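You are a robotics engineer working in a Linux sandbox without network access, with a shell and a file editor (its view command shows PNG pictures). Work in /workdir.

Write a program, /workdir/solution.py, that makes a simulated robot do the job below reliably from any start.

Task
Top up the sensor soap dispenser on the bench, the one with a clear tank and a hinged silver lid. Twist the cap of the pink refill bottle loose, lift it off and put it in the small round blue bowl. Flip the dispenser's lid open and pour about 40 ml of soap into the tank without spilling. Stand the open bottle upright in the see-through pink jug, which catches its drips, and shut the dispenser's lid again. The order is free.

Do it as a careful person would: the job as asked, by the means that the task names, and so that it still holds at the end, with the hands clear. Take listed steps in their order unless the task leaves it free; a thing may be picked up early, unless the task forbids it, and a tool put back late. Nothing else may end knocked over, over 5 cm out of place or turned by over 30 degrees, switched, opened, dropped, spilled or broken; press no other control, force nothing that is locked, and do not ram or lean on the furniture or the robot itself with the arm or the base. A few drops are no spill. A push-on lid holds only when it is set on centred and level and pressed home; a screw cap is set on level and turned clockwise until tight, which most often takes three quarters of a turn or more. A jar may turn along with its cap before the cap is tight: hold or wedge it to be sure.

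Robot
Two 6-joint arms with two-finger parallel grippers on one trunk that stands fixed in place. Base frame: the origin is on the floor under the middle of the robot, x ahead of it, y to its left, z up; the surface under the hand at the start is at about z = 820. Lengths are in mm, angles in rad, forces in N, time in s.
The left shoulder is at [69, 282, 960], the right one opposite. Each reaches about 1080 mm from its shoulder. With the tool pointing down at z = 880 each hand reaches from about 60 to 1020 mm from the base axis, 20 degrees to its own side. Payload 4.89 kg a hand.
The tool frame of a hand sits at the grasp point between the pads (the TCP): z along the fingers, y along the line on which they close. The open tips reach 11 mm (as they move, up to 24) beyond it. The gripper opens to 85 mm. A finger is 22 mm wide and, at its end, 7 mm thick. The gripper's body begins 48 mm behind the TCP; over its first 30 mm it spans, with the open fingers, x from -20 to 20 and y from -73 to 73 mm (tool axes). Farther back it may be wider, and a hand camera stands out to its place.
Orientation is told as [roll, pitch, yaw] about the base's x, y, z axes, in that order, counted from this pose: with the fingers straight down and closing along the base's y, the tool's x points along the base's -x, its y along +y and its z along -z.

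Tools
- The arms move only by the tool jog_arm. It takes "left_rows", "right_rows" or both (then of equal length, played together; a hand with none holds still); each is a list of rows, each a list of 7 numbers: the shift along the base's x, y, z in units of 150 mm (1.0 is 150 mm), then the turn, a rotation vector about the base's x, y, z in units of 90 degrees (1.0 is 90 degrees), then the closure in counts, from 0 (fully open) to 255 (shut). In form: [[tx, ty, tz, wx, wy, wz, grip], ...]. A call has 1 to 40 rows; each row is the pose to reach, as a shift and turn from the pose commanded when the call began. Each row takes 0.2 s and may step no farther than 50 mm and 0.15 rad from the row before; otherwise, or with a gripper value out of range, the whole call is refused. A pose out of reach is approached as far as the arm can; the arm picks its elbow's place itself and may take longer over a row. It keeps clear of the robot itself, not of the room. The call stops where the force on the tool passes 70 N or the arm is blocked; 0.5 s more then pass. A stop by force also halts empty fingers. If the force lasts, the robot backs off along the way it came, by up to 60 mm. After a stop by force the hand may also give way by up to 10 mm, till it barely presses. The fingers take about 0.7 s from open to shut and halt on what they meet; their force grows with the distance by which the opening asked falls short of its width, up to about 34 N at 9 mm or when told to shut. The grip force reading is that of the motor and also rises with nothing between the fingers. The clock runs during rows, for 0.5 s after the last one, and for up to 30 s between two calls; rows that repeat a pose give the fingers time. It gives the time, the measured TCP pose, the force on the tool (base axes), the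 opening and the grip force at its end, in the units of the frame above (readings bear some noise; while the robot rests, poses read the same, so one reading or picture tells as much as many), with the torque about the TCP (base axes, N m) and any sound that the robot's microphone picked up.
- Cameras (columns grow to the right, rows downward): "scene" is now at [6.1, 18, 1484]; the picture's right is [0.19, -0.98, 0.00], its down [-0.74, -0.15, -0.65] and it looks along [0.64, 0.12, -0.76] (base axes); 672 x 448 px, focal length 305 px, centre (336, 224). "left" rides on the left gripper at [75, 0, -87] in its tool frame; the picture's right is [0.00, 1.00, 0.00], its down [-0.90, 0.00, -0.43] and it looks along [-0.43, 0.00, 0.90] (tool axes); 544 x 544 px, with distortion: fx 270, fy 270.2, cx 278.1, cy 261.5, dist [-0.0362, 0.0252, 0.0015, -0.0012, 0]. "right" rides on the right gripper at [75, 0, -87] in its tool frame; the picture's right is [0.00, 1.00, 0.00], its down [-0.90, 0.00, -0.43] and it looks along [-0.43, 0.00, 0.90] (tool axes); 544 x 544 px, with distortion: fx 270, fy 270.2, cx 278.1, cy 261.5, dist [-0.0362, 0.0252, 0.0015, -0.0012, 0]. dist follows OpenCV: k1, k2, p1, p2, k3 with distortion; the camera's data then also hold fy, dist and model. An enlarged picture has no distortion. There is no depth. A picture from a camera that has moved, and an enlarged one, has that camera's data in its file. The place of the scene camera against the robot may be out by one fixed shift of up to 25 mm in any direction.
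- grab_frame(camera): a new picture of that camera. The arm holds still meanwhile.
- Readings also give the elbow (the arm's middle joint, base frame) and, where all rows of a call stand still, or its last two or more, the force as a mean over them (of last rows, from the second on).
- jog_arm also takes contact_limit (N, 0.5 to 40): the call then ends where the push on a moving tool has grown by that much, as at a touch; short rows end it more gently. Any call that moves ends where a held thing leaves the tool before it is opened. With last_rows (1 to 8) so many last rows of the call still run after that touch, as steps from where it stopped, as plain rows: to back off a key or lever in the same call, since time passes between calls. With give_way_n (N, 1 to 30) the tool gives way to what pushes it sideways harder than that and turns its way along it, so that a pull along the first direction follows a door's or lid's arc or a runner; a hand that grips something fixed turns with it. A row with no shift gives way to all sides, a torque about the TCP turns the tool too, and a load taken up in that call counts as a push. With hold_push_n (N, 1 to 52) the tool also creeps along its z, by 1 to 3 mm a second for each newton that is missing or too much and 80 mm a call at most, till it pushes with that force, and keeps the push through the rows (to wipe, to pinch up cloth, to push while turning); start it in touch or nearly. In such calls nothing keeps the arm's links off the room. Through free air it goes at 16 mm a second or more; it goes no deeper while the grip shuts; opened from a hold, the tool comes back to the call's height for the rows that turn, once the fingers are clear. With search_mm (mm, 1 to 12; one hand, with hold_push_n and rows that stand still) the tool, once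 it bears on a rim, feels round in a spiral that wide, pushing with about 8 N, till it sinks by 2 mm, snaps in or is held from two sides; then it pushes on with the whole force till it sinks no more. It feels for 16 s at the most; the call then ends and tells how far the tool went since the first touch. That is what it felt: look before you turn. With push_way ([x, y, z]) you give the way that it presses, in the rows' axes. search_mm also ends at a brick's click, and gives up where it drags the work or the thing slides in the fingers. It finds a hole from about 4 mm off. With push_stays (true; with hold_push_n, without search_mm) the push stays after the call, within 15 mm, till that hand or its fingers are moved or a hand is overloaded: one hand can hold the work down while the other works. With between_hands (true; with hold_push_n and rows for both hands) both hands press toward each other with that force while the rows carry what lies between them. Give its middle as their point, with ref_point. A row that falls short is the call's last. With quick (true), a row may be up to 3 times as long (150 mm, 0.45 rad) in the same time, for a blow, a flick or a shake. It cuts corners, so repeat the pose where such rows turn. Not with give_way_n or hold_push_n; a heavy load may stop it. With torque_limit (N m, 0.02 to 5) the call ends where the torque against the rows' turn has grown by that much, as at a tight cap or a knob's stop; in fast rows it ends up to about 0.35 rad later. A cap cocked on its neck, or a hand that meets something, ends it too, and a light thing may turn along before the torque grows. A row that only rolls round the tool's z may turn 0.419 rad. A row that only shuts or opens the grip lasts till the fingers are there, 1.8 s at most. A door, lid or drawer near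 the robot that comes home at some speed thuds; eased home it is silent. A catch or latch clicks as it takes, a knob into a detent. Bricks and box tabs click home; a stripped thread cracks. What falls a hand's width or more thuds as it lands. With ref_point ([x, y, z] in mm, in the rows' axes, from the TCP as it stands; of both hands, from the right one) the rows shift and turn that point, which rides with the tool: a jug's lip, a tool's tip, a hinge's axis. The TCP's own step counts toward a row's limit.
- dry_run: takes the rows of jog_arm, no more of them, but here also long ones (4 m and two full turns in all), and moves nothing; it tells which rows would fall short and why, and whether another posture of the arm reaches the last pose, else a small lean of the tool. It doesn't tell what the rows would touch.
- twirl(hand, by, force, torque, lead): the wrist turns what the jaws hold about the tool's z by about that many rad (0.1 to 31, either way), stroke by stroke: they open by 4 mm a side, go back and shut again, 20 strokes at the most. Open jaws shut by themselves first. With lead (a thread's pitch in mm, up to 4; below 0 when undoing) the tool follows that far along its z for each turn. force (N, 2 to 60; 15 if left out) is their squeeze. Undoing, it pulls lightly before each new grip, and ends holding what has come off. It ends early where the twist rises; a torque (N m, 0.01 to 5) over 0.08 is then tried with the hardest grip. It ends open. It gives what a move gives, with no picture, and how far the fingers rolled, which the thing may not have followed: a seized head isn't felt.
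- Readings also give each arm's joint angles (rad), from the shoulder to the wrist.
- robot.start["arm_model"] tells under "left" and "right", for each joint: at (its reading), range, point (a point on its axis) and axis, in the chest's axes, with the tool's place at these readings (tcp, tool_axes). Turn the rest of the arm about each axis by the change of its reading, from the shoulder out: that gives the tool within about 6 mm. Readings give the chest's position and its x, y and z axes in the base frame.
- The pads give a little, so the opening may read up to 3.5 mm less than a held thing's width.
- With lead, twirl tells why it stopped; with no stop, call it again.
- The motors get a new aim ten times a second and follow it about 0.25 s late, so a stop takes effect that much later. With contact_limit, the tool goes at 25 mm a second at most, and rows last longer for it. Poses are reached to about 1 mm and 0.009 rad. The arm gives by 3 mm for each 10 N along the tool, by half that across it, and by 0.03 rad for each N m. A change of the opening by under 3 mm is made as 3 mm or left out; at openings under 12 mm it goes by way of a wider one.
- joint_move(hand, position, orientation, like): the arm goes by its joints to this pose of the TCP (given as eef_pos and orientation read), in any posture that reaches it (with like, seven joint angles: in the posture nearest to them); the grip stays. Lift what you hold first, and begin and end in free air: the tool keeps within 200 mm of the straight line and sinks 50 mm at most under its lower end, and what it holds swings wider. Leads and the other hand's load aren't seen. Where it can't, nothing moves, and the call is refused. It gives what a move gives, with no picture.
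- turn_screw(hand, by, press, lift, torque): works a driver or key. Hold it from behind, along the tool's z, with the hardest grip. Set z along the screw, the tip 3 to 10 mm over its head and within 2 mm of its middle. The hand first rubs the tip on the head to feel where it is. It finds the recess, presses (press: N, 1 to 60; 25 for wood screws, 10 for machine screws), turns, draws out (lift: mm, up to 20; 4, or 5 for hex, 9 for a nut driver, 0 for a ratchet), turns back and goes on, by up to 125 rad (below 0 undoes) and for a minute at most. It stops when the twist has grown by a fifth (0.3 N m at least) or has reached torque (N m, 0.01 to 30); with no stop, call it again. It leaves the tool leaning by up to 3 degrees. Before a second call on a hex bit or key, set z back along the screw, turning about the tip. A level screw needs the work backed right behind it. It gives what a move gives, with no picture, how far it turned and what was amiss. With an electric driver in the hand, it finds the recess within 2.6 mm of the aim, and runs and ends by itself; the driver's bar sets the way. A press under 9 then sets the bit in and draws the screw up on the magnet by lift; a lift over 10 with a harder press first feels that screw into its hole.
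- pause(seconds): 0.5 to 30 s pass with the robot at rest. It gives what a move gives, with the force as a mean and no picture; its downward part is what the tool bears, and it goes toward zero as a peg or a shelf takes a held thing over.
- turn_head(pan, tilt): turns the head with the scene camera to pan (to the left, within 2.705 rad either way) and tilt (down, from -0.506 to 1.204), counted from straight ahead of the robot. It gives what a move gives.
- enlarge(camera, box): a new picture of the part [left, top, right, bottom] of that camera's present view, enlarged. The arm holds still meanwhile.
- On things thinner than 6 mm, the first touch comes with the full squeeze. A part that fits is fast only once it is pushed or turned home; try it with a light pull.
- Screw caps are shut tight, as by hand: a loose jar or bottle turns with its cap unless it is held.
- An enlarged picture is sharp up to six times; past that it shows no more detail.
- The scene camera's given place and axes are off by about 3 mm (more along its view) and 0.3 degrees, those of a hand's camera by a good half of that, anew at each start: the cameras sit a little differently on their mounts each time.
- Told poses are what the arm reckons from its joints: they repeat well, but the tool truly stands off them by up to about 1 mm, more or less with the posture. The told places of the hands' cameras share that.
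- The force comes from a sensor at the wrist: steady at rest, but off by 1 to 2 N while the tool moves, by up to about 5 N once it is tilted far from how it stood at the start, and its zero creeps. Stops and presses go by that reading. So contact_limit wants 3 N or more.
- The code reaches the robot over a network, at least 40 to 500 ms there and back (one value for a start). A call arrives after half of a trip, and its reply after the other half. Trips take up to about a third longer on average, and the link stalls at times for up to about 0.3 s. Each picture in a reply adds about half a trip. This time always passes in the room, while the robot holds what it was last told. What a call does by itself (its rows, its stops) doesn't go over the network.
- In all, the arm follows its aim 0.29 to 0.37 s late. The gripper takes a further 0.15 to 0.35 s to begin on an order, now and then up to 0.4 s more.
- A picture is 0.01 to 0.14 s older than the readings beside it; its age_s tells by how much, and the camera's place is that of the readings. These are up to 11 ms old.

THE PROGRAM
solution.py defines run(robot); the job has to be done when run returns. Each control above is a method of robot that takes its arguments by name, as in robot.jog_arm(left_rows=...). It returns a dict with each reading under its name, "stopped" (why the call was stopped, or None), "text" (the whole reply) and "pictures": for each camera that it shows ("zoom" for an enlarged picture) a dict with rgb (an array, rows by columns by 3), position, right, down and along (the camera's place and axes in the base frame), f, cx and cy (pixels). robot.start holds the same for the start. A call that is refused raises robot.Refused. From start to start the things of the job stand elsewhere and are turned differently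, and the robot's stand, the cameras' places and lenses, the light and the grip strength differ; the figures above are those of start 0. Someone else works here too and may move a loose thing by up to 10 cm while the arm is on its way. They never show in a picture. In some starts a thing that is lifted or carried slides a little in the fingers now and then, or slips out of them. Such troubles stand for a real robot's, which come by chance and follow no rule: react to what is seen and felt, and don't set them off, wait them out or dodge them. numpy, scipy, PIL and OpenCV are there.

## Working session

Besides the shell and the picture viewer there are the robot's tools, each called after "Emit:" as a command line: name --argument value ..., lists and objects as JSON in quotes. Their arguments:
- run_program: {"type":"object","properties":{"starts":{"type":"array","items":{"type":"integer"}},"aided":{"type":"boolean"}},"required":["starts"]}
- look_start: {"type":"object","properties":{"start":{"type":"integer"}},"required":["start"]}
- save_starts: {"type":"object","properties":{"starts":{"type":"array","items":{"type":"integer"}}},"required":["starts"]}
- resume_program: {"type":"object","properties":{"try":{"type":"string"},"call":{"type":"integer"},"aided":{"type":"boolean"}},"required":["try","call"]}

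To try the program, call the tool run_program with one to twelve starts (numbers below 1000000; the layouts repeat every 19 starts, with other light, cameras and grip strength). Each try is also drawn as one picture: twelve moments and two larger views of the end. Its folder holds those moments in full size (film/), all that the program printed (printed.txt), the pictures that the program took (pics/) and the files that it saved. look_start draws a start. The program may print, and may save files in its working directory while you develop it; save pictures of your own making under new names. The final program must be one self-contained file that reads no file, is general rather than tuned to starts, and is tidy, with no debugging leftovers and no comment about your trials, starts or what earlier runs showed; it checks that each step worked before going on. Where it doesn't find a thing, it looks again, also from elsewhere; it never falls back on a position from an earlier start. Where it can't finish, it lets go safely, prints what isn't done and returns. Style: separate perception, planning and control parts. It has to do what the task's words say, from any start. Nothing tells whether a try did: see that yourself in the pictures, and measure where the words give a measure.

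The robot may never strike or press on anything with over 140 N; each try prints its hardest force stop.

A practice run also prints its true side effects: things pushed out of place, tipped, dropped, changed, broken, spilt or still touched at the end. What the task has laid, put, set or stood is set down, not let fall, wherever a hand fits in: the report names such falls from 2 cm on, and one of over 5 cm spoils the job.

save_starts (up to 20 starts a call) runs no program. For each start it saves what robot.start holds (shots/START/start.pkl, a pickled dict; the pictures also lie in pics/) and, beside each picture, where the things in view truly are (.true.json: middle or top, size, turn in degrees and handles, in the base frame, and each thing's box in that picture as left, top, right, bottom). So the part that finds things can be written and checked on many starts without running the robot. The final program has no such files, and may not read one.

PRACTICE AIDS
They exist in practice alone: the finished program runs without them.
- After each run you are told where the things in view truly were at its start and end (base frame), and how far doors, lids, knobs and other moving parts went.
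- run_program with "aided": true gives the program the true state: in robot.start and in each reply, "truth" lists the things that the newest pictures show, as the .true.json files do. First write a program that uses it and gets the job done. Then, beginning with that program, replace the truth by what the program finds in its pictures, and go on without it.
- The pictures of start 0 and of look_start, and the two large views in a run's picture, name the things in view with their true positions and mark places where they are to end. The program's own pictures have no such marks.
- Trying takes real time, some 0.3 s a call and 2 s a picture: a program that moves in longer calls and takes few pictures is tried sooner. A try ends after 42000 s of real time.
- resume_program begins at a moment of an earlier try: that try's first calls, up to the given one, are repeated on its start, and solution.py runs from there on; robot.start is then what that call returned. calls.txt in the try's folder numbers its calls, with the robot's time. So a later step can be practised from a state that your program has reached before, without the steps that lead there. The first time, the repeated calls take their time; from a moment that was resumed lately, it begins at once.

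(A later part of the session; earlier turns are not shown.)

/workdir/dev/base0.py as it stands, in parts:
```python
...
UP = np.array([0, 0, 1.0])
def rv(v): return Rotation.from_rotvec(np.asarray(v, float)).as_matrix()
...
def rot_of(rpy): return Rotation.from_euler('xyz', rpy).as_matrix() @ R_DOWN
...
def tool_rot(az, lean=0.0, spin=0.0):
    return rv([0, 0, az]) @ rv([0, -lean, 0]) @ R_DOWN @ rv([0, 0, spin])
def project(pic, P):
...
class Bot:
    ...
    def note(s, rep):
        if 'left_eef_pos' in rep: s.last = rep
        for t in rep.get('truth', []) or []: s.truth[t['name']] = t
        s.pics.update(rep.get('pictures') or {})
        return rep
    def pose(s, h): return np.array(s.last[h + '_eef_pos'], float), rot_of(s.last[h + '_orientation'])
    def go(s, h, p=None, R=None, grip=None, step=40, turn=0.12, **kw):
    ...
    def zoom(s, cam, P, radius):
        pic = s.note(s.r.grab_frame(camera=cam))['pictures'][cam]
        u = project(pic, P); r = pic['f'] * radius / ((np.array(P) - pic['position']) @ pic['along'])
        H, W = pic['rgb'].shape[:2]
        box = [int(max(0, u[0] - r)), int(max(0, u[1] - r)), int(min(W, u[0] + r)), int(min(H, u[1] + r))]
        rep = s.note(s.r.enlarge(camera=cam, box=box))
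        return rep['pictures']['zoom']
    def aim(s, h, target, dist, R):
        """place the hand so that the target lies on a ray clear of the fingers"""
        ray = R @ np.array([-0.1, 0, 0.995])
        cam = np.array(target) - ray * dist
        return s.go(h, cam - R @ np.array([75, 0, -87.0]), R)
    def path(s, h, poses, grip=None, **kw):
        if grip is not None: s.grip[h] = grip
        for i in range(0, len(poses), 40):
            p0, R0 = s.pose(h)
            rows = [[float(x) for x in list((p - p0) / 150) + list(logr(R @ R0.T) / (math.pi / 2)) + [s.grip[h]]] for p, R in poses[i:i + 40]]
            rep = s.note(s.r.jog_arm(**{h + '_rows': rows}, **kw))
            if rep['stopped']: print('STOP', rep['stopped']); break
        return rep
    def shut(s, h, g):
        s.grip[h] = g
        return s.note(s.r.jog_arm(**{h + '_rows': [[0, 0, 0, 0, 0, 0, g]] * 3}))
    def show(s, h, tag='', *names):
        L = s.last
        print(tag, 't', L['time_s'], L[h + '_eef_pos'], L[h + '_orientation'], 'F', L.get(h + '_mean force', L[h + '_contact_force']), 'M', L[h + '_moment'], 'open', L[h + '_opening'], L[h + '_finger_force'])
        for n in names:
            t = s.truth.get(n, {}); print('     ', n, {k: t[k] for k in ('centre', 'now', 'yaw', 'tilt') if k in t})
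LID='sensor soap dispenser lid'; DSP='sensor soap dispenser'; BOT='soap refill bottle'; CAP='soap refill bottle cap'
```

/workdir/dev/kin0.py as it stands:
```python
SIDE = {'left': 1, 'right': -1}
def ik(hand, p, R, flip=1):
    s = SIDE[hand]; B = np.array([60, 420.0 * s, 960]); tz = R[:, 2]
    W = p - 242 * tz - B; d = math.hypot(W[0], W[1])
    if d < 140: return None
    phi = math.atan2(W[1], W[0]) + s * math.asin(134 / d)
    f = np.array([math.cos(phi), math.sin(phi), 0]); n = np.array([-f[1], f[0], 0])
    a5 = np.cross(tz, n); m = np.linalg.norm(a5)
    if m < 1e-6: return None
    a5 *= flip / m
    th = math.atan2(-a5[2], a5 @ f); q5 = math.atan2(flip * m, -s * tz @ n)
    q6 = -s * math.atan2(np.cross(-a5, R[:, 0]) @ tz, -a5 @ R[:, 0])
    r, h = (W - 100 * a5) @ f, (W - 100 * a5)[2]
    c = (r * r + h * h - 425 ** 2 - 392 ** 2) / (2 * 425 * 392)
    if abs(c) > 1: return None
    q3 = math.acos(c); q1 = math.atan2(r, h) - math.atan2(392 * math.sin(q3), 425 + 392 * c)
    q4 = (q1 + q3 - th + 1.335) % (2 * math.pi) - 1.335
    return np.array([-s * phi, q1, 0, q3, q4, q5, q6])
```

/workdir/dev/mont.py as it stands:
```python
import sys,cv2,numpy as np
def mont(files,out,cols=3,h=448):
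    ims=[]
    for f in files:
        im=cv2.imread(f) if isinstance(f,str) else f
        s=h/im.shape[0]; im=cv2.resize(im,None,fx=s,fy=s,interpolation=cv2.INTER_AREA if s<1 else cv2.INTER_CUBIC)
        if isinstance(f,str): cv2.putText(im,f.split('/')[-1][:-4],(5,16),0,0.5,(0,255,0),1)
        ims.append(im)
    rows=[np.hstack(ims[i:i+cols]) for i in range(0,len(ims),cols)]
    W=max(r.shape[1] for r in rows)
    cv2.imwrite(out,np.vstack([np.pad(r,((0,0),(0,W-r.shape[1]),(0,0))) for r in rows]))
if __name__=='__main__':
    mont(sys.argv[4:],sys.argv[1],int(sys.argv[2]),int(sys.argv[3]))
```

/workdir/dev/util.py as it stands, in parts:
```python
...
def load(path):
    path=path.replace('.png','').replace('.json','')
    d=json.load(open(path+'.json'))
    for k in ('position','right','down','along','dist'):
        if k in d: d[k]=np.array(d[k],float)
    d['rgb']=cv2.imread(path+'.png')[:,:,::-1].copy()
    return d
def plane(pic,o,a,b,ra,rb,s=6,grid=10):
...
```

View /workdir/v/a.png

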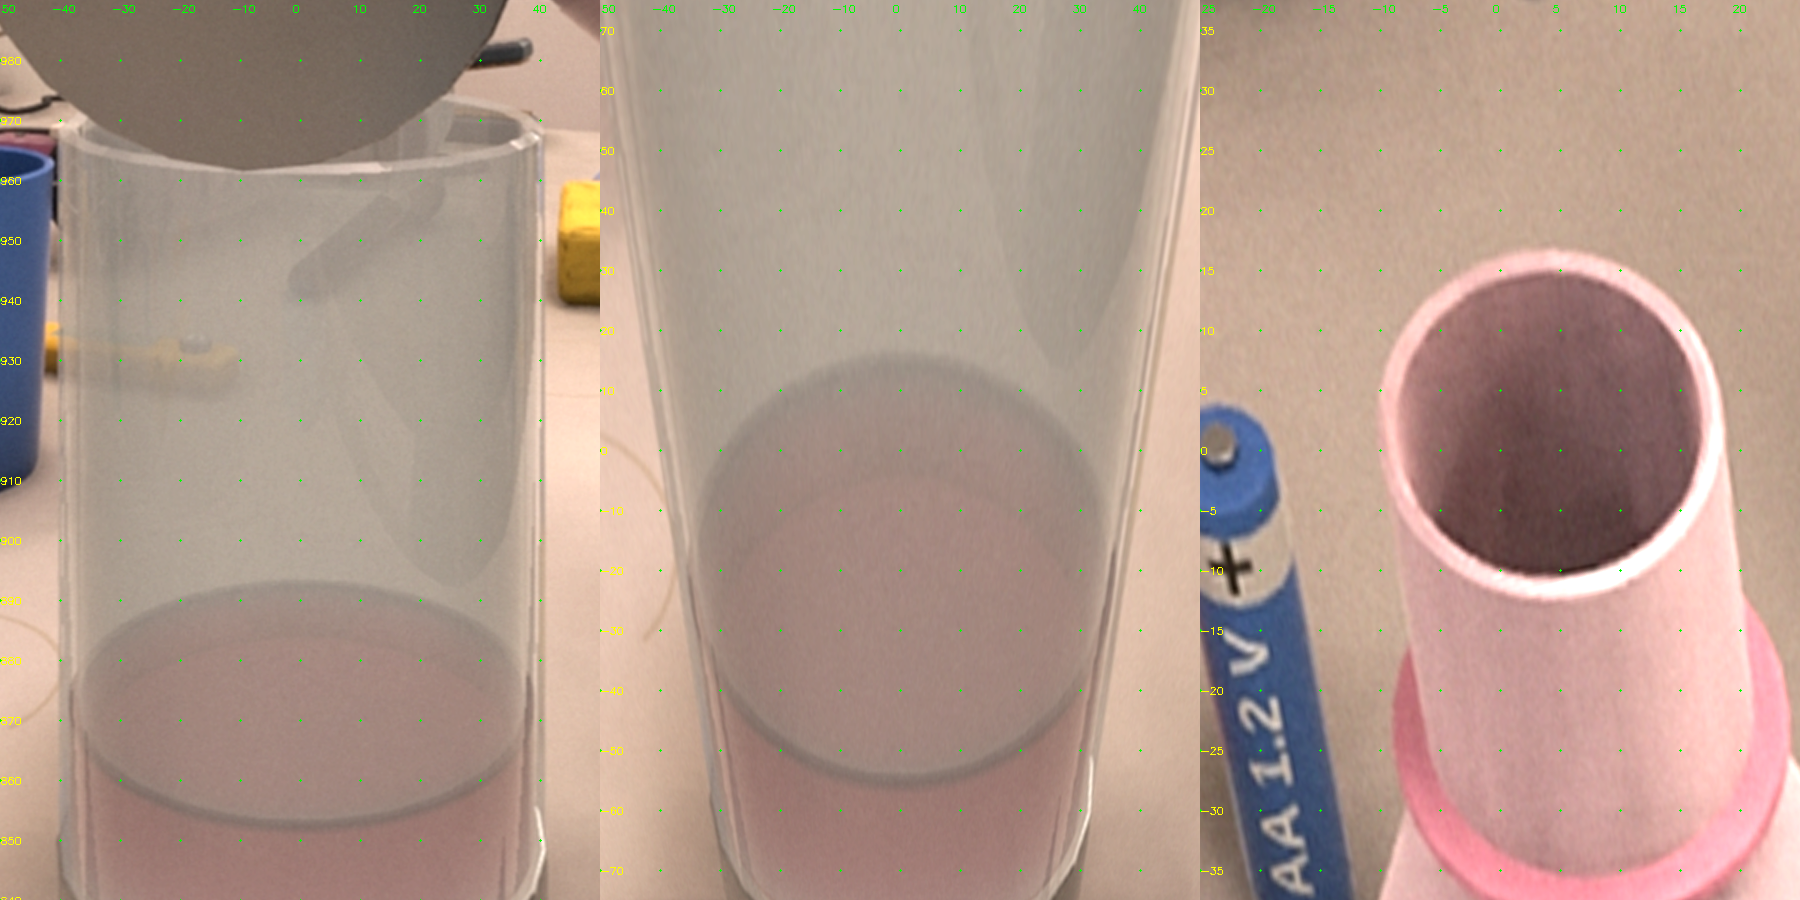

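```bash
cd /workdir; sed -n 72,100p runs/006_start0/calls.txt | tr '\n' ';'; cd dev; cat > e5.py <<'EOF'
def unwrap(pic,c,r,zs,half=60):
    d=pic['position'][:2]-c; a0=np.arctan2(d[1],d[0]); a=a0+np.radians(np.linspace(-half,half,121))
    P=np.zeros((len(zs),len(a),3)); P[...,0]=c[0]+r*np.cos(a); P[...,1]=c[1]+r*np.sin(a); P[...,2]=zs[:,None]
    u=project(pic,P).astype(np.float32)
    return cv2.remap(pic['rgb'].astype(np.float32),u[...,0],u[...,1],cv2.INTER_LINEAR)
def level(pic,c):
    from scipy.ndimage import gaussian_filter1d
    zs=np.arange(850,930,0.1); g=unwrap(pic,c[:2],36.5,zs).mean(2).mean(1)
    v=gaussian_filter1d(g,6,order=2); v[:150]=0
    return round(zs[v.argmax()],1)
def run(robot):
    b = Bot(robot); T = b.truth; h = 'right'; b.grip = {'left': 0, 'right': 255}
    c = np.array([525.7, -52.0, 0])
    pr, Rr = np.array([501.3, 90.3, 1006.4]), rot_of([0.007, -1.136, 0.431]); base = np.array([500, 90, 945.0])
    Gp = Rr.T @ (base - pr); GR = Rr.T @ rv([0, 0, math.radians(25)])
    al = math.radians(12); d = np.array([math.cos(al), math.sin(al), 0])
    def pour(th, z=992):
        B = rv([0, 0, al]) @ rv([0, math.radians(th), 0])
        lip = c - 8 * d + UP * z
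        o = lip - B @ np.array([13, 0, 148.0]); R = B @ GR.T
        return o - R @ Gp, R
    pic = b.note(robot.grab_frame(camera='left'))['pictures']['left']
    u = project(pic, c + UP * 925); box = [int(u[0] - 80), int(u[1] - 80), int(u[0] + 80), int(u[1] + 80)]
    def look():
        rep = b.note(robot.enlarge(camera='left', box=box)); z = rep['pictures']['zoom']
        a = (b.pose(h)[1] @ GR)[:, 2]
        print(rep.get('time_s'), 'tilt', round(math.degrees(math.acos(a[2])), 1), level(z, c), [l for l in rep['text'].split('\n') if 'sound' in l or 'heard' in l])
    for th in (81.5, 82, 82.5, 83, 83.5, 84, 85, 86, 87, 88, 89, 90, 91, 92, 94):
        b.path(h, [pour(th, 995)]); look(); look(); b.note(robot.pause(seconds=1.5)); look()
EOF
cat base0.py kin0.py e5.py > ../solution.py
```

```text
72 133.6 s grab_frame;73 133.8 s enlarge;74 136.0 s jog_arm;75 138.6 s pause;76 138.8 s grab_frame;77 139.0 s enlarge;78 141.2 s jog_arm;79 143.8 s pause;80 144.0 s grab_frame;81 144.2 s enlarge;82 146.4 s jog_arm;83 149.0 s pause;84 149.2 s grab_frame;85 149.4 s enlarge;86 151.6 s jog_arm;87 154.2 s pause;88 154.4 s grab_frame;89 154.6 s enlarge;90 156.8 s jog_arm;91 159.5 s pause;92 159.6 s grab_frame;93 159.8 s enlarge;94 162.0 s jog_arm;95 164.7 s pause;96 164.8 s grab_frame;97 165.0 s enlarge;98 167.2 s jog_arm;99 169.8 s pause;100 170.0 s grab_frame;
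```

Emit:
resume_program --try "runs/006_start0" --call 89

```text
start 0: the program ran to its end; ended at 211 s after 76 calls; force stops 0; side effects: soap refill tipped; soap refill is still touched; picture: runs/007_start0/film.png
truly, at the start (base frame, mm): soap refill bottle middle [613.0, 84.0, 894.0], turned -129.0 degrees; soap bowl middle [421.0, 194.0, 840.0], turned 167.0 degrees; sensor soap dispenser lid middle [526.0, -53.0, 975.0], turned to -0.0 degrees (shut 0.0, open 100.0); sensor soap dispenser middle [533.0, -83.0, 895.0], turned 12.0 degrees; pink mug top [445.0, 428.0, 824.0], turned -34.0 degrees; sensor soap dispenser switch middle [542.0, -130.0, 973.0], turned to -0.0 degrees (shut 0.0, open 24.0); soap refill bottle cap middle [613.0, 84.0, 961.0], turned -129.0 degrees; water mug middle [460.0, 418.0, 877.0], turned -34.0 degrees
truly, at the end (base frame, mm): soap refill bottle middle [446.0, -69.0, 1012.0], turned -70.0 degrees; soap bowl middle [422.0, 194.0, 840.0], turned 167.0 degrees; sensor soap dispenser lid middle [515.0, -3.0, 1013.0], turned to 97.0 degrees (shut 0.0, open 100.0); sensor soap dispenser middle [532.0, -82.0, 895.0], turned 12.0 degrees; sensor soap dispenser switch middle [542.0, -129.0, 973.0], turned to -0.0 degrees (shut 0.0, open 24.0); soap refill bottle cap middle [422.0, 194.0, 839.0], turned 117.0 degrees; electric toothbrush button middle [755.0, 50.0, 920.0], slid to -0.0 (shut 0.0, open 2.0); battery tester middle [695.0, 193.0, 829.0], turned -90.0 degrees; electric toothbrush middle [770.0, 50.0, 931.0], turned -90.0 degrees; measuring jug middle [734.0, -99.0, 883.0], turned -150.0 degrees; tumbler middle [720.0, -230.0, 868.0], turned -90.0 degrees; water mug middle [460.0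, 418.0, 877.0], turned -34.0 degrees; rechargeable battery middle [780.0, 170.0, 845.0], turned -90.0 degrees; bath thermometer button middle [681.0, -330.0, 834.0], slid to -0.0 (shut 0.0, open 2.0); bath thermometer middle [751.0, -330.0, 826.0], turned 0.0 degrees; make-up drawer middle [663.0, -150.0, 656.0], slid to 0.0 (shut 0.0, open 495.0)
truly, parts that move: sensor soap dispenser lid turns from 0 (shut) to 100 (open) degrees: -0 at the start, -0 to 97 on the way, 97 at the end; sensor soap dispenser switch turns from 0 (shut) to 24 (open) degrees: -0 at the start, -0 to -0 on the way, -0 at the end; battery tester test button slides from 0 (shut) to 2 (open) mm: -0 at the start, -0 to -0 on the way, -0 at the end; electric toothbrush button slides from 0 (shut) to 2 (open) mm: -0 at the start, -0 to -0 on the way, -0 at the end; battery tester minus spring slides from 0 (shut) to 3 (open) mm: -0 at the start, -0 to -0 on the way, -0 at the end; dental drawer slides from 0 (shut) to 495 (open) mm: 0 at the start, 0 to 0 on the way, 0 at the end; bath thermometer button slides from 0 (shut) to 2 (open) mm: -0 at the start, -0 to -0 on the way, -0 at the end; make-up drawer slides from 0 (shut) to 495 (open) mm: 0 at the start, 0 to 0 on the way, 0 at the end
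None tilt 81.8 874.3 []
None tilt 81.8 874.3 []
None tilt 81.8 874.3 []
None tilt 81.8 874.3 []
None tilt 81.8 874.3 []
None tilt 81.8 874.3 []
None tilt 82.5 874.4 []
None tilt 82.5 874.3 []
None tilt 82.6 874.4 []
None tilt 83.1 874.4 []
None tilt 83.1 874.3 []
None tilt 83.1 874.3 []
None tilt 83.5 874.3 []
None tilt 83.5 874.3 []
None tilt 83.6 874.3 []
None tilt 83.6 874.3 []
None tilt 83.6 874.3 []
None tilt 83.6 874.3 []
None tilt 85.0 875.6 []
None tilt 85.0 875.8 []
None tilt 85.1 880.0 []
None tilt 86.1 880.1 []
None tilt 86.1 880.1 []
None tilt 86.0 880.1 []
None tilt 87.1 880.2 []
None tilt 87.1 880.1 []
None tilt 87.0 880.1 []
None tilt 88.0 880.2 []
None tilt 88.0 880.1 []
None tilt 88.0 880.1 []
None tilt 89.0 880.1 []
None tilt 89.0 880.1 []
None tilt 89.0 880.1 []
None tilt 90.1 880.1 []
None tilt 90.1 880.1 []
None tilt 90.0 880.1 []
None tilt 91.0 881.6 []
None tilt 91.0 883.2 []
None tilt 91.0 890.3 []
None tilt 92.0 891.5 []
None tilt 92.0 892.1 []
None tilt 92.0 894.0 []
None tilt 94.1 894.0 []
None tilt 94.1 894.0 []
None tilt 94.0 894.0 []
```

```bash
cd /workdir; P=runs/007_start0/pics; python3 -c "
import sys,glob; sys.path.insert(0,'dev')
from util import *
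fs=sorted(glob.glob('$P/*zoom.png'))[-45:]
ims=[np.clip(cv2.imread(fs[i])[::-1,::-1]*1.4,0,255).astype(np.uint8)[:,130:430].copy() for i in (18,19,20,36,37,38,39,40,41)]
mont(ims,'v/a.png',9,400)
"; tail -45 runs/007_start0/calls.txt | tr '\n' ';'
```

```text
121 178.3 s jog_arm;122 178.4 s enlarge;123 178.6 s enlarge;124 180.8 s pause;125 181.0 s enlarge;126 182.0 s jog_arm;127 182.2 s enlarge;128 182.3 s enlarge;129 184.6 s pause;130 184.7 s enlarge;131 185.7 s jog_arm;132 185.8 s enlarge;133 186.0 s enlarge;134 188.2 s pause;135 188.4 s enlarge;136 189.4 s jog_arm;137 189.6 s enlarge;138 189.8 s enlarge;139 192.0 s pause;140 192.2 s enlarge;141 193.2 s jog_arm;142 193.4 s enlarge;143 193.6 s enlarge;144 195.8 s pause;145 195.9 s enlarge;146 197.0 s jog_arm;147 197.1 s enlarge;148 197.3 s enlarge;149 199.6 s pause;150 199.7 s enlarge;151 200.7 s jog_arm;152 200.8 s enlarge;153 201.1 s enlarge;154 203.3 s pause;155 203.4 s enlarge;156 204.4 s jog_arm;157 204.6 s enlarge;158 204.8 s enlarge;159 207.0 s pause;160 207.1 s enlarge;161 208.2 s jog_arm;162 208.3 s enlarge;163 208.5 s enlarge;164 210.7 s pause;165 210.9 s enlarge;
```

View /workdir/v/a.png

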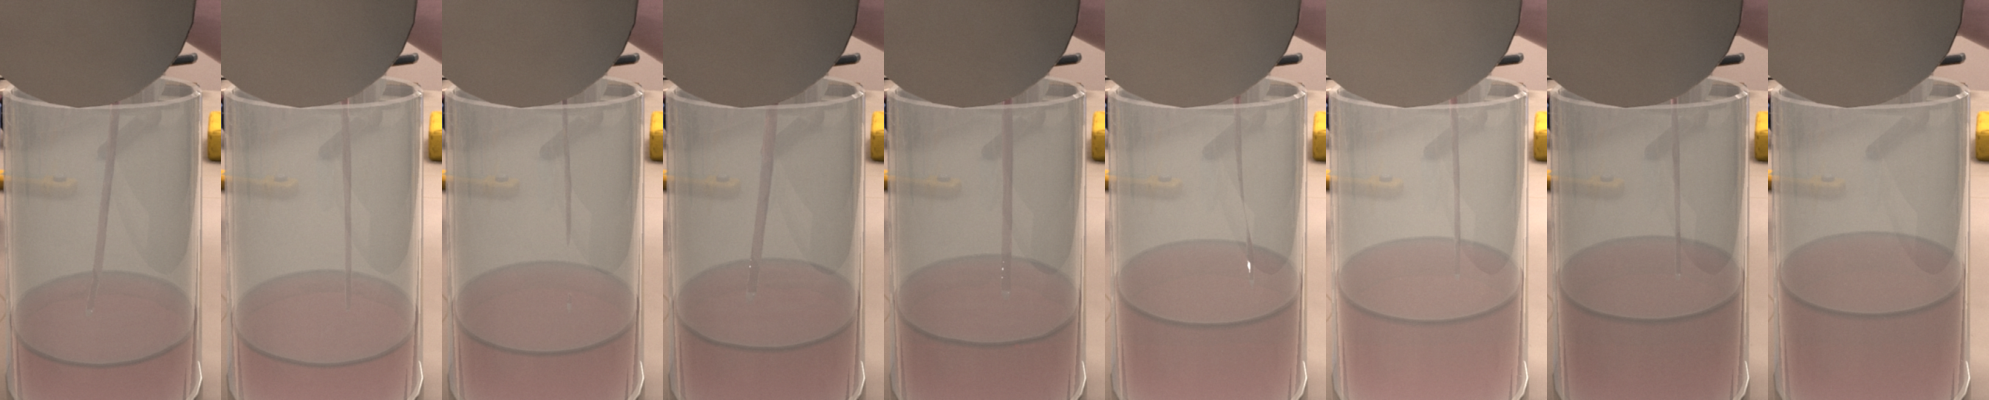

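```bash
cd /workdir/dev; python3 - <<'EOF'
s=open('e5.py').read()
s=s[:s.index("    def look():")]
s+='''    def look(n=1):
        out=[]
        for _ in range(n):
            z = robot.enlarge(camera='left', box=box)['pictures']['zoom']; out.append(round(float((level(z, c)-874.3)*4.3),1))
        return out
    def tilt(): return round(math.degrees(math.acos((b.pose(h)[1] @ GR)[2, 2])), 1)
    def to(*ths): b.path(h, [pour(t, 995) for t in ths])
    def wait(s): b.note(robot.pause(seconds=s))
    def rep(n=1): print(b.last['time_s'], tilt(), look(n))
'''
open('e5h.py','w').write(s)
EOF
cat > e6.py <<'EOF'
    to(82, 83, 84, 85); rep(16); wait(2); rep()
    to(80, 75, 70, 65, 60); wait(3); to(65, 70, 75, 80, 82, 84); rep()
    last = look()[0]
    for th in np.arange(85, 93, 1):
        to(th); wait(1); v = look()[0]; print(tilt(), v)
        if v > last + 1: break
    rep(12); wait(3); rep()
EOF
cat base0.py kin0.py e5h.py e6.py > ../solution.py
```

```text
(no output)
```

Emit:
resume_program --try "runs/006_start0" --call 89

```text
start 0: the program ran to its end; ended at 197 s after 60 calls; force stops 0; side effects: soap refill tipped; soap refill is still touched; picture: runs/008_start0/film.png
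truly, at the start (base frame, mm): soap refill bottle middle [613.0, 84.0, 894.0], turned -129.0 degrees; soap bowl middle [421.0, 194.0, 840.0], turned 167.0 degrees; sensor soap dispenser lid middle [526.0, -53.0, 975.0], turned to -0.0 degrees (shut 0.0, open 100.0); sensor soap dispenser middle [533.0, -83.0, 895.0], turned 12.0 degrees; pink mug top [445.0, 428.0, 824.0], turned -34.0 degrees; sensor soap dispenser switch middle [542.0, -130.0, 973.0], turned to -0.0 degrees (shut 0.0, open 24.0); soap refill bottle cap middle [613.0, 84.0, 961.0], turned -129.0 degrees; water mug middle [460.0, 418.0, 877.0], turned -34.0 degrees
truly, at the end (base frame, mm): soap refill bottle middle [445.0, -70.0, 1009.0], turned -78.0 degrees; soap bowl middle [422.0, 194.0, 840.0], turned 167.0 degrees; sensor soap dispenser lid middle [516.0, -2.0, 1013.0], turned to 97.1 degrees (shut 0.0, open 100.0); sensor soap dispenser middle [532.0, -82.0, 895.0], turned 11.0 degrees; sensor soap dispenser switch middle [541.0, -128.0, 973.0], turned to -0.0 degrees (shut 0.0, open 24.0); soap refill bottle cap middle [422.0, 194.0, 839.0], turned 117.0 degrees; electric toothbrush button middle [755.0, 50.0, 920.0], slid to -0.0 (shut 0.0, open 2.0); battery tester middle [695.0, 193.0, 829.0], turned -90.0 degrees; electric toothbrush middle [770.0, 50.0, 931.0], turned -90.0 degrees; measuring jug middle [734.0, -99.0, 883.0], turned -150.0 degrees; tumbler middle [720.0, -230.0, 868.0], turned -90.0 degrees; water mug middle [460.0, 418.0, 877.0], turned -34.0 degrees; rechargeable battery middle [780.0, 170.0, 845.0], turned -90.0 degrees; bath thermometer button middle [681.0, -330.0, 834.0], slid to -0.0 (shut 0.0, open 2.0); bath thermometer middle [751.0, -330.0, 826.0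], turned 0.0 degrees; make-up drawer middle [663.0, -150.0, 656.0], slid to 0.0 (shut 0.0, open 495.0)
truly, parts that move: sensor soap dispenser lid turns from 0 (shut) to 100 (open) degrees: -0 at the start, -0 to 97.1 on the way, 97.1 at the end; sensor soap dispenser switch turns from 0 (shut) to 24 (open) degrees: -0 at the start, -0 to -0 on the way, -0 at the end; electric toothbrush button slides from 0 (shut) to 2 (open) mm: -0 at the start, -0 to -0 on the way, -0 at the end; bath thermometer button slides from 0 (shut) to 2 (open) mm: -0 at the start, -0 to -0 on the way, -0 at the end; make-up drawer slides from 0 (shut) to 495 (open) mm: 0 at the start, 0 to 0 on the way, 0 at the end
156.4 85.3 [7.3, 9.5, 12.0, 15.0, 17.2, 18.5, 18.9, 21.1, 22.4, 23.6, 24.9, 26.7, 27.5, 27.5, 27.5, 27.5]
162.5 85.3 [27.1]
170.3 84.5 [26.2]
84.9 27.1
85.9 27.1
87.3 26.7
87.9 27.1
88.9 27.1
89.9 26.7
91.3 55.0
190.1 91.3 [57.2, 58.0, 60.6, 61.5, 62.3, 64.1, 65.8, 65.4, 64.9, 64.9, 64.9, 64.9]
196.5 91.3 [64.9]
```

```bash
cd /workdir/dev; cat > e7.py <<'EOF'
    to(78, 76); v = look()[0]; th = 82.0
    for k in range(22):
        n = 2 if v < 25 else 1
        to(th - 4, th - 1, *([th] * n), th - 8); wait(0.5)
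        w = look()[0]; print(b.last['time_s'], th, n, w, round(w - v, 1))
        if w - v < 2: th += 1
        v = w
        if v > 75: break
EOF
cat base0.py kin0.py e5h.py e7.py > ../solution.py
```

```text
(no output)
```

Emit:
resume_program --try "runs/006_start0" --call 89

```text
start 0: the program ran to its end; ended at 222 s after 69 calls; force stops 0; side effects: soap refill tipped; soap refill is still touched; picture: runs/009_start0/film.png
truly, at the start (base frame, mm): soap refill bottle middle [613.0, 84.0, 894.0], turned -129.0 degrees; soap bowl middle [421.0, 194.0, 840.0], turned 167.0 degrees; sensor soap dispenser lid middle [526.0, -53.0, 975.0], turned to -0.0 degrees (shut 0.0, open 100.0); sensor soap dispenser middle [533.0, -83.0, 895.0], turned 12.0 degrees; pink mug top [445.0, 428.0, 824.0], turned -34.0 degrees; sensor soap dispenser switch middle [542.0, -130.0, 973.0], turned to -0.0 degrees (shut 0.0, open 24.0); soap refill bottle cap middle [613.0, 84.0, 961.0], turned -129.0 degrees; water mug middle [460.0, 418.0, 877.0], turned -34.0 degrees
truly, at the end (base frame, mm): soap refill bottle middle [443.0, -70.0, 997.0], turned -94.0 degrees; soap bowl middle [422.0, 194.0, 840.0], turned 167.0 degrees; sensor soap dispenser lid middle [515.0, -3.0, 1013.0], turned to 97.0 degrees (shut 0.0, open 100.0); sensor soap dispenser middle [532.0, -82.0, 895.0], turned 12.0 degrees; sensor soap dispenser switch middle [542.0, -129.0, 973.0], turned to -0.0 degrees (shut 0.0, open 24.0); soap refill bottle cap middle [422.0, 194.0, 839.0], turned 117.0 degrees; electric toothbrush button middle [755.0, 50.0, 920.0], slid to -0.0 (shut 0.0, open 2.0); battery tester middle [695.0, 193.0, 829.0], turned -90.0 degrees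; measuring jug middle [734.0, -99.0, 883.0], turned -150.0 degrees; electric toothbrush middle [770.0, 50.0, 931.0], turned -90.0 degrees; tumbler middle [720.0, -230.0, 868.0], turned -90.0 degrees; water mug middle [460.0, 418.0, 877.0], turned -34.0 degrees; rechargeable battery middle [780.0, 170.0, 845.0], turned -90.0 degrees; bath thermometer button middle [681.0, -330.0, 834.0], slid to -0.0 (shut 0.0, open 2.0); make-up drawer middle [663.0, -150.0, 656.0], slid to 0.0 (shut 0.0, open 495.0); bath thermometer middle [751.0, -330.0, 826.0], turned 0.0 degrees
truly, parts that move: sensor soap dispenser lid turns from 0 (shut) to 100 (open) degrees: -0 at the start, -0 to 97 on the way, 97 at the end; sensor soap dispenser switch turns from 0 (shut) to 24 (open) degrees: -0 at the start, -0 to -0 on the way, -0 at the end; electric toothbrush button slides from 0 (shut) to 2 (open) mm: -0 at the start, -0 to -0 on the way, -0 at the end; bath thermometer button slides from 0 (shut) to 2 (open) mm: -0 at the start, -0 to -0 on the way, -0 at the end; make-up drawer slides from 0 (shut) to 495 (open) mm: 0 at the start, 0 to 0 on the way, 0 at the end
159.1 82.0 2 0.4 0.0
162.3 83.0 2 0.4 0.0
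165.4 84.0 2 0.4 0.0
168.6 85.0 2 6.4 6.0
171.7 85.0 2 12.0 5.6
174.7 85.0 2 16.3 4.3
177.9 85.0 2 19.8 3.5
181.0 85.0 2 22.8 3.0
184.1 85.0 2 25.8 3.0
187.0 85.0 1 26.2 0.4
190.0 86.0 1 28.4 2.2
192.9 86.0 1 29.7 1.3
195.8 87.0 1 32.7 3.0
198.8 87.0 1 34.8 2.1
201.7 87.0 1 36.5 1.7
204.6 88.0 1 38.7 2.2
207.5 88.0 1 40.0 1.3
210.4 89.0 1 43.4 3.4
213.3 89.0 1 46.0 2.6
216.2 89.0 1 47.7 1.7
219.0 90.0 1 51.2 3.5
221.9 90.0 1 54.2 3.0
```

```bash
cd /workdir; tail -8 runs/004_start0/calls.txt; cd dev; cat > e8.py <<'EOF'
def run(robot):
    b = Bot(robot); T = b.truth; h = 'right'; b.grip = {'left': 255, 'right': 255}
    b.shut('left', 100); b.note(robot.grab_frame(camera='scene')); b.show('left', 'open', BOT, CAP)
    p, R = b.pose('left'); b.go('left', p + [2.5, -2.5, 0], tool_rot(0.4))
    rep = b.note(robot.twirl(hand='left', by=-12, force=30, torque=2, lead=-3)); print(rep['text'].split('\n')[-3:], rep['stopped'])
    b.zoom('scene', p, 130); b.show(h, 'twirled', BOT, CAP); b.show('left')
    p, R = b.pose('left'); b.go('left', p + UP * 40); b.zoom('scene', p, 130); b.show(h, 'lifted', BOT, CAP); b.show('left')
    robot.grab_frame(camera='right'); robot.enlarge(camera='right', box=[140, 30, 420, 310])
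EOF
cat base0.py kin0.py e8.py > ../solution.py
```

```text
32 57.0 s grab_frame
33 62.2 s jog_arm
34 64.8 s jog_arm
35 64.9 s grab_frame
36 65.1 s enlarge
37 88.9 s twirl
38 89.0 s grab_frame
39 89.2 s enlarge
```

Emit:
resume_program --try "runs/004_start0" --call 36 --aided true

```text
start 0: the program ran to its end; ended at 97 s after 11 calls; force stops 0; side effects: soap refill is still touched; picture: runs/010_start0/film.png
truly, at the start (base frame, mm): soap refill bottle middle [613.0, 84.0, 894.0], turned -129.0 degrees; soap bowl middle [421.0, 194.0, 840.0], turned 167.0 degrees; sensor soap dispenser lid middle [526.0, -53.0, 975.0], turned to -0.0 degrees (shut 0.0, open 100.0); sensor soap dispenser middle [533.0, -83.0, 895.0], turned 12.0 degrees; pink mug top [445.0, 428.0, 824.0], turned -34.0 degrees; sensor soap dispenser switch middle [542.0, -130.0, 973.0], turned to -0.0 degrees (shut 0.0, open 24.0); soap refill bottle cap middle [613.0, 84.0, 961.0], turned -129.0 degrees; water mug middle [460.0, 418.0, 877.0], turned -34.0 degrees
truly, at the end (base frame, mm): soap refill bottle middle [500.0, 90.0, 1019.0], turned -129.0 degrees; soap bowl middle [421.0, 194.0, 840.0], turned 167.0 degrees; sensor soap dispenser lid middle [515.0, -3.0, 1013.0], turned to 97.0 degrees (shut 0.0, open 100.0); sensor soap dispenser middle [532.0, -82.0, 895.0], turned 12.0 degrees; pink mug top [445.0, 428.0, 824.0], turned -34.0 degrees; soap refill bottle cap middle [500.0, 90.0, 1089.0], turned 158.0 degrees; sensor soap dispenser switch middle [542.0, -129.0, 973.0], turned to -0.0 degrees (shut 0.0, open 24.0); battery tester test button middle [695.0, 136.0, 839.0], slid to -0.0 (shut 0.0, open 2.0); electric toothbrush button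 middle [755.0, 50.0, 920.0], slid to -0.0 (shut 0.0, open 2.0); battery tester middle [695.0, 193.0, 829.0], turned -90.0 degrees; electric toothbrush middle [770.0, 50.0, 931.0], turned -90.0 degrees; battery tester minus spring middle [695.0, 255.0, 829.0], slid to -0.0 (shut 0.0, open 3.0); measuring jug middle [734.0, -99.0, 883.0], turned -150.0 degrees; rechargeable battery middle [780.0, 170.0, 845.0], turned -90.0 degrees; rechargeable battery middle [780.0, 205.0, 845.0], turned -90.0 degrees; rechargeable battery middle [780.0, 240.0, 845.0], turned -90.0 degrees
truly, parts that move: sensor soap dispenser lid turns from 0 (shut) to 100 (open) degrees: -0 at the start, -0 to 97.1 on the way, 97 at the end; sensor soap dispenser switch turns from 0 (shut) to 24 (open) degrees: -0 at the start, -0 to -0 on the way, -0 at the end; electric toothbrush button slides from 0 (shut) to 2 (open) mm: -0 at the start, -0 to -0 on the way, -0 at the end; battery tester test button slides from 0 (shut) to 2 (open) mm: -0 at the start, -0 to -0 on the way, -0 at the end; make-up drawer slides from 0 (shut) to 495 (open) mm: 0 at the start, 0 to 0 on the way, 0 at the end; battery tester minus spring slides from 0 (shut) to 3 (open) mm: -0 at the start, -0 to -0 on the way, -0 at the end
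open t 67.0 [500.3, 89.6, 1100.0] [0.0, 0.0, -1.141] F [-0.23, 0.18, -1.16] M [-0.03, -0.03, 0.01] open 51.6 0.1
      soap refill bottle {'centre': [500.0, 90.0, 1018.0], 'yaw': -129.0, 'tilt': 0}
      soap refill bottle cap {'centre': [500.0, 90.0, 1086.0], 'yaw': -129.0, 'tilt': 0}
['fingers rolled: -5.061', 'strokes: 3', 'stopped: it has come off its thread and is still held'] it has come off its thread and is still held
twirled t 93.8 [500.6, 90.2, 1006.6] [0.002, -1.137, 0.435] F [-3.2, 1.1, 0.7] M [-0.06, -0.1, -0.32] open 55.2 34.2
      soap refill bottle {'centre': [500.0, 90.0, 1019.0], 'yaw': -129.0, 'tilt': 0}
      soap refill bottle cap {'centre': [499.0, 90.0, 1095.0], 'yaw': 160.0, 'tilt': 0}
 t 93.8 [498.9, 90.2, 1109.5] [-0.007, -0.004, 2.325] F [0.4, 0.1, -0.5] M [-0.03, 0.05, 0.03] open 32.7 34.0
lifted t 95.8 [500.7, 90.2, 1006.6] [0.002, -1.137, 0.435] F [-2.9, 0.8, 0.7] M [-0.05, -0.09, -0.28] open 55.2 33.8
      soap refill bottle {'centre': [500.0, 90.0, 1019.0], 'yaw': -129.0, 'tilt': 0}
      soap refill bottle cap {'centre': [500.0, 90.0, 1089.0], 'yaw': 158.0, 'tilt': 0}
 t 95.8 [498.8, 90.1, 1149.1] [-0.007, -0.004, 2.325] F [0.7, 0.0, -1.0] M [-0.03, 0.1, 0.02] open 51.9 0.0
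```

```bash
cd /workdir/dev; tail -2 ../runs/009_start0/calls.txt; cat > e9.py <<'EOF'
    to(78, 74); b.go(h, *pour(60, 1040)); b.go(h, *pour(40, 1170))
    b.go('left', [450, 300, 1200], tool_rot(0))
    jug = np.array([445, 428, 0.])
    b.aim('left', jug + UP * 934, 230, tool_rot(0)); b.zoom('left', jug + UP * 900, 130); b.zoom('scene', jug + UP * 880, 100)
    b.zoom('left', [421, 194, 850], 80)
    b.go(h, pr + UP * 160, Rr); b.zoom('scene', c + UP * 950, 130); b.go(h, pr, Rr)
    robot.grab_frame(camera='right'); robot.enlarge(camera='right', box=[140, 30, 420, 310])
    RL = tool_rot(math.radians(-65)); neck = base + UP * (131 + 23.5)
    b.go('left', neck + UP * 80, RL, grip=100); b.zoom('left', neck, 60); b.go('left', neck + UP * 25); b.go('left', neck, RL, contact_limit=4); b.shut('left', 255); b.show('left', 'neck', BOT)
    b.shut(h, 0); b.go(h, pr - Rr[:, 2] * 100, Rr); b.go(h, [400, -250, 1220], tool_rot(0)) if False else None
    b.go('left', jug + UP * 1130, tool_rot(-0.5)); b.zoom('left', jug + UP * 934, 100); b.show('left', 'over jug', BOT)
    b.go('left', jug + UP * 995); b.go('left', jug + UP * 965, step=2, contact_limit=3); b.note(robot.grab_frame(camera='scene')); b.show('left', 'down', BOT)
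    b.shut('left', 60); b.go('left', jug + UP * 1120, grip=0); b.zoom('left', jug + UP * 934, 100); b.show('left', 'up', BOT)
    b.go(h, b.pose(h)[0] + UP * 130); b.go(h, c + UP * 1180, tool_rot(0)); b.zoom(h, c + UP * 970, 110)
    u = np.array([0.2, -0.98, 0]); ax = np.cross(u, UP); piv = c - 41.5 * u + UP * 972; R = tool_rot(math.atan2(u[1], u[0]))
    arc = lambda a: (piv + rv(ax * math.radians(a)) @ (66 * u + 5 * UP) - 11 * u + UP * 23.7, R)
    b.go(h, arc(118)[0] + UP * 90, R, grip=255); b.go(h, *arc(118))
    for a0, a1 in ((118, 90), (90, 70), (70, 45), (45, 10)):
        b.path(h, [arc(a) for a in np.linspace(a0, a1, 10)[1:]]); b.note(robot.grab_frame(camera='scene')); b.show(h, f'push {a1}', LID, DSP)
    b.path(h, [arc(a) for a in np.linspace(10, -8, 10)[1:]], contact_limit=4); b.note(robot.grab_frame(camera='scene')); b.show(h, 'home', LID, DSP)
    b.go(h, c + UP * 1200, grip=0)
EOF
cat base0.py kin0.py e5h.py e9.py > ../solution.py
```

```text
157 221.9 s pause
158 222.1 s enlarge
```

Emit:
resume_program --try "runs/009_start0" --call 143 --aided true

```text
start 0: the program ran to its end; ended at 270 s after 53 calls; force stops 0; side effects: none; picture: runs/011_start0/film.png
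truly, at the start (base frame, mm): soap refill bottle middle [613.0, 84.0, 894.0], turned -129.0 degrees; soap bowl middle [421.0, 194.0, 840.0], turned 167.0 degrees; sensor soap dispenser lid middle [526.0, -53.0, 975.0], turned to -0.0 degrees (shut 0.0, open 100.0); sensor soap dispenser middle [533.0, -83.0, 895.0], turned 12.0 degrees; pink mug top [445.0, 428.0, 824.0], turned -34.0 degrees; sensor soap dispenser switch middle [542.0, -130.0, 973.0], turned to -0.0 degrees (shut 0.0, open 24.0); soap refill bottle cap middle [613.0, 84.0, 961.0], turned -129.0 degrees; water mug middle [460.0, 418.0, 877.0], turned -34.0 degrees
truly, at the end (base frame, mm): soap refill bottle middle [446.0, 429.0, 898.0], turned -93.0 degrees; soap bowl middle [422.0, 194.0, 840.0], turned 167.0 degrees; sensor soap dispenser lid middle [526.0, -52.0, 975.0], turned to -0.0 degrees (shut 0.0, open 100.0); sensor soap dispenser middle [532.0, -82.0, 895.0], turned 12.0 degrees; sensor soap dispenser switch middle [542.0, -129.0, 973.0], turned to 0.0 degrees (shut 0.0, open 24.0); water mug middle [460.0, 418.0, 877.0], turned -34.0 degrees; soap refill bottle cap middle [422.0, 194.0, 839.0], turned 117.0 degrees; electric toothbrush button middle [755.0, 50.0, 920.0], slid to -0.0 (shut 0.0, open 2.0); gel brush middle [690.0, 500.0, 825.0], turned -80.0 degrees; measuring jug middle [734.0, -99.0, 883.0], turned -150.0 degrees; electric toothbrush middle [770.0, 50.0, 931.0], turned -90.0 degrees; tumbler middle [720.0, -230.0, 868.0], turned -90.0 degrees; wax tablet middle [770.0, 380.0, 829.0], turned -90.0 degrees; battery tester test button middle [695.0, 136.0, 839.0], slid to -0.0 (shut 0.0, open 2.0); nail gel pot middle [760.0, 560.0, 830.0], turned -90.0 degrees
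truly, parts that move: sensor soap dispenser lid turns from 0 (shut) to 100 (open) degrees: -0 at the start, -0 to 97 on the way, -0 at the end; sensor soap dispenser switch turns from 0 (shut) to 24 (open) degrees: -0 at the start, -0 to -0 on the way, 0 at the end; electric toothbrush button slides from 0 (shut) to 2 (open) mm: -0 at the start, -0 to -0 on the way, -0 at the end; bath thermometer button slides from 0 (shut) to 2 (open) mm: -0 at the start, -0 to -0 on the way, -0 at the end; make-up drawer slides from 0 (shut) to 495 (open) mm: 0 at the start, 0 to 0 on the way, 0 at the end; wax warmer dial turns from 0 (shut) to 160 (open) degrees: 0 at the start, 0 to 0 on the way, 0 at the end; battery tester test button slides from 0 (shut) to 2 (open) mm: -0 at the start, -0 to -0 on the way, -0 at the end; battery tester minus spring slides from 0 (shut) to 3 (open) mm: -0 at the start, -0 to -0 on the way, -0 at the end
099.2] [0.0, 0.0, -1.131] F [0.79, 0.25, -0.31] M [0.07, -0.21, 0.19] open 27.9 33.9
      soap refill bottle {'centre': [500.0, 90.0, 1019.0], 'yaw': -129.0, 'tilt': 0}
over jug t 236.7 [445.0, 428.3, 1130.7] [0.007, 0.0, -0.497] F [0.3, -0.6, -2.2] M [0.08, 0.02, 0.03] open 27.9 33.4
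      soap refill bottle {'centre': [446.0, 428.0, 1050.0], 'yaw': -93.0, 'tilt': 0}
STOP stopped in row 11 (left hand): the force on the tool changed by as much as was asked; the commanded pose now lies on the row's line, as far along as the tool got
down t 241.6 [445.4, 428.1, 978.7] [0.007, 0.0, -0.5] F [-0.1, 0.2, -1.5] M [-0.03, -0.02, 0.03] open 27.9 34.0
      soap refill bottle {'centre': [446.0, 428.0, 898.0], 'yaw': -93.0, 'tilt': 0}
up t 245.4 [444.4, 427.6, 1120.0] [0.007, -0.002, -0.499] F [-0.5, 0.2, -1.0] M [-0.04, -0.09, 0.03] open 85.2 0.0
      soap refill bottle {'centre': [446.0, 429.0, 898.0], 'yaw': -93.0, 'tilt': 0}
push 90 t 257.8 [513.9, 3.7, 1061.5] [-0.007, 0.007, -1.37] F [0.3, 0.3, -0.8] M [-0.04, 0.07, 0.0] open 0.0 26.9
      sensor soap dispenser lid {'centre': [517.0, -9.0, 1014.0], 'now': 88.2}
      sensor soap dispenser {'centre': [532.0, -82.0, 895.0], 'yaw': 12.0, 'tilt': 0}
push 70 t 260.6 [518.6, -18.3, 1059.2] [0.002, -0.002, -1.37] F [0.1, 0.7, -0.7] M [-0.08, 0.05, 0.0] open 0.0 26.9
      sensor soap dispenser lid {'centre': [520.0, -23.0, 1012.0], 'now': 68.7}
      sensor soap dispenser {'centre': [532.0, -82.0, 895.0], 'yaw': 12.0, 'tilt': 0}
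push 45 t 263.3 [524.2, -42.7, 1046.4] [0.002, -0.002, -1.37] F [0.6, 0.1, -0.2] M [-0.01, 0.12, 0.0] open 0.0 27.7
      sensor soap dispenser lid {'centre': [523.0, -38.0, 1003.0], 'now': 44.4}
      sensor soap dispenser {'centre': [532.0, -82.0, 895.0], 'yaw': 12.0, 'tilt': 0}
push 10 t 266.1 [528.1, -62.9, 1012.2] [0.002, -0.002, -1.37] F [0.2, -0.2, 0.3] M [0.04, 0.05, 0.0] open 0.0 27.4
      sensor soap dispenser lid {'centre': [526.0, -51.0, 981.0], 'now': 9.0}
      sensor soap dispenser {'centre': [532.0, -82.0, 895.0], 'yaw': 12.0, 'tilt': 0}
STOP stopped in row 6 (right hand): the force on the tool changed by as much as was asked; the commanded pose now lies on the row's line, as far along as the tool got
home t 268.3 [528.4, -65.0, 1001.5] [0.002, -0.002, -1.37] F [0.5, -0.9, 0.8] M [0.09, 0.11, 0.0] open 0.0 24.1
      sensor soap dispenser lid {'centre': [526.0, -52.0, 975.0], 'now': -0.0}
      sensor soap dispenser {'centre': [532.0, -82.0, 895.0], 'yaw': 12.0, 'tilt': 0}
```

```bash
cd /workdir; P=runs/011_start0/pics; python3 -c "
import sys,glob; sys.path.insert(0,'dev')
from util import *
fs=sorted(glob.glob('$P/*zoom.png'))[-9:]; print([f[-12:-9] for f in fs])
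mont(fs,'v/a.png',5,330)
p=load(fs[1]); J=np.array([445,428,0.]); d=J-p['position']; d[2]=0; d/=np.linalg.norm(d)
i1=plane(load(fs[0]),J+[0,0,934],[0,-1,0],[1,0,0],(-80,90),(-80,100),3)
i2=plane(load(fs[0]),J+[0,0,822],[0,-1,0],[1,0,0],(-60,60),(-90,90),3)
i3=plane(load(fs[2]),[422,194,861],[0,-1,0],[1,0,0],(-55,55),(-67.5,67.5),4)
cv2.imwrite('v/b.png',np.hstack([i1,i2,i3]))
"
```

```text
['181', '183', '185', '188', '191', '194', '203', '210', '214']
```

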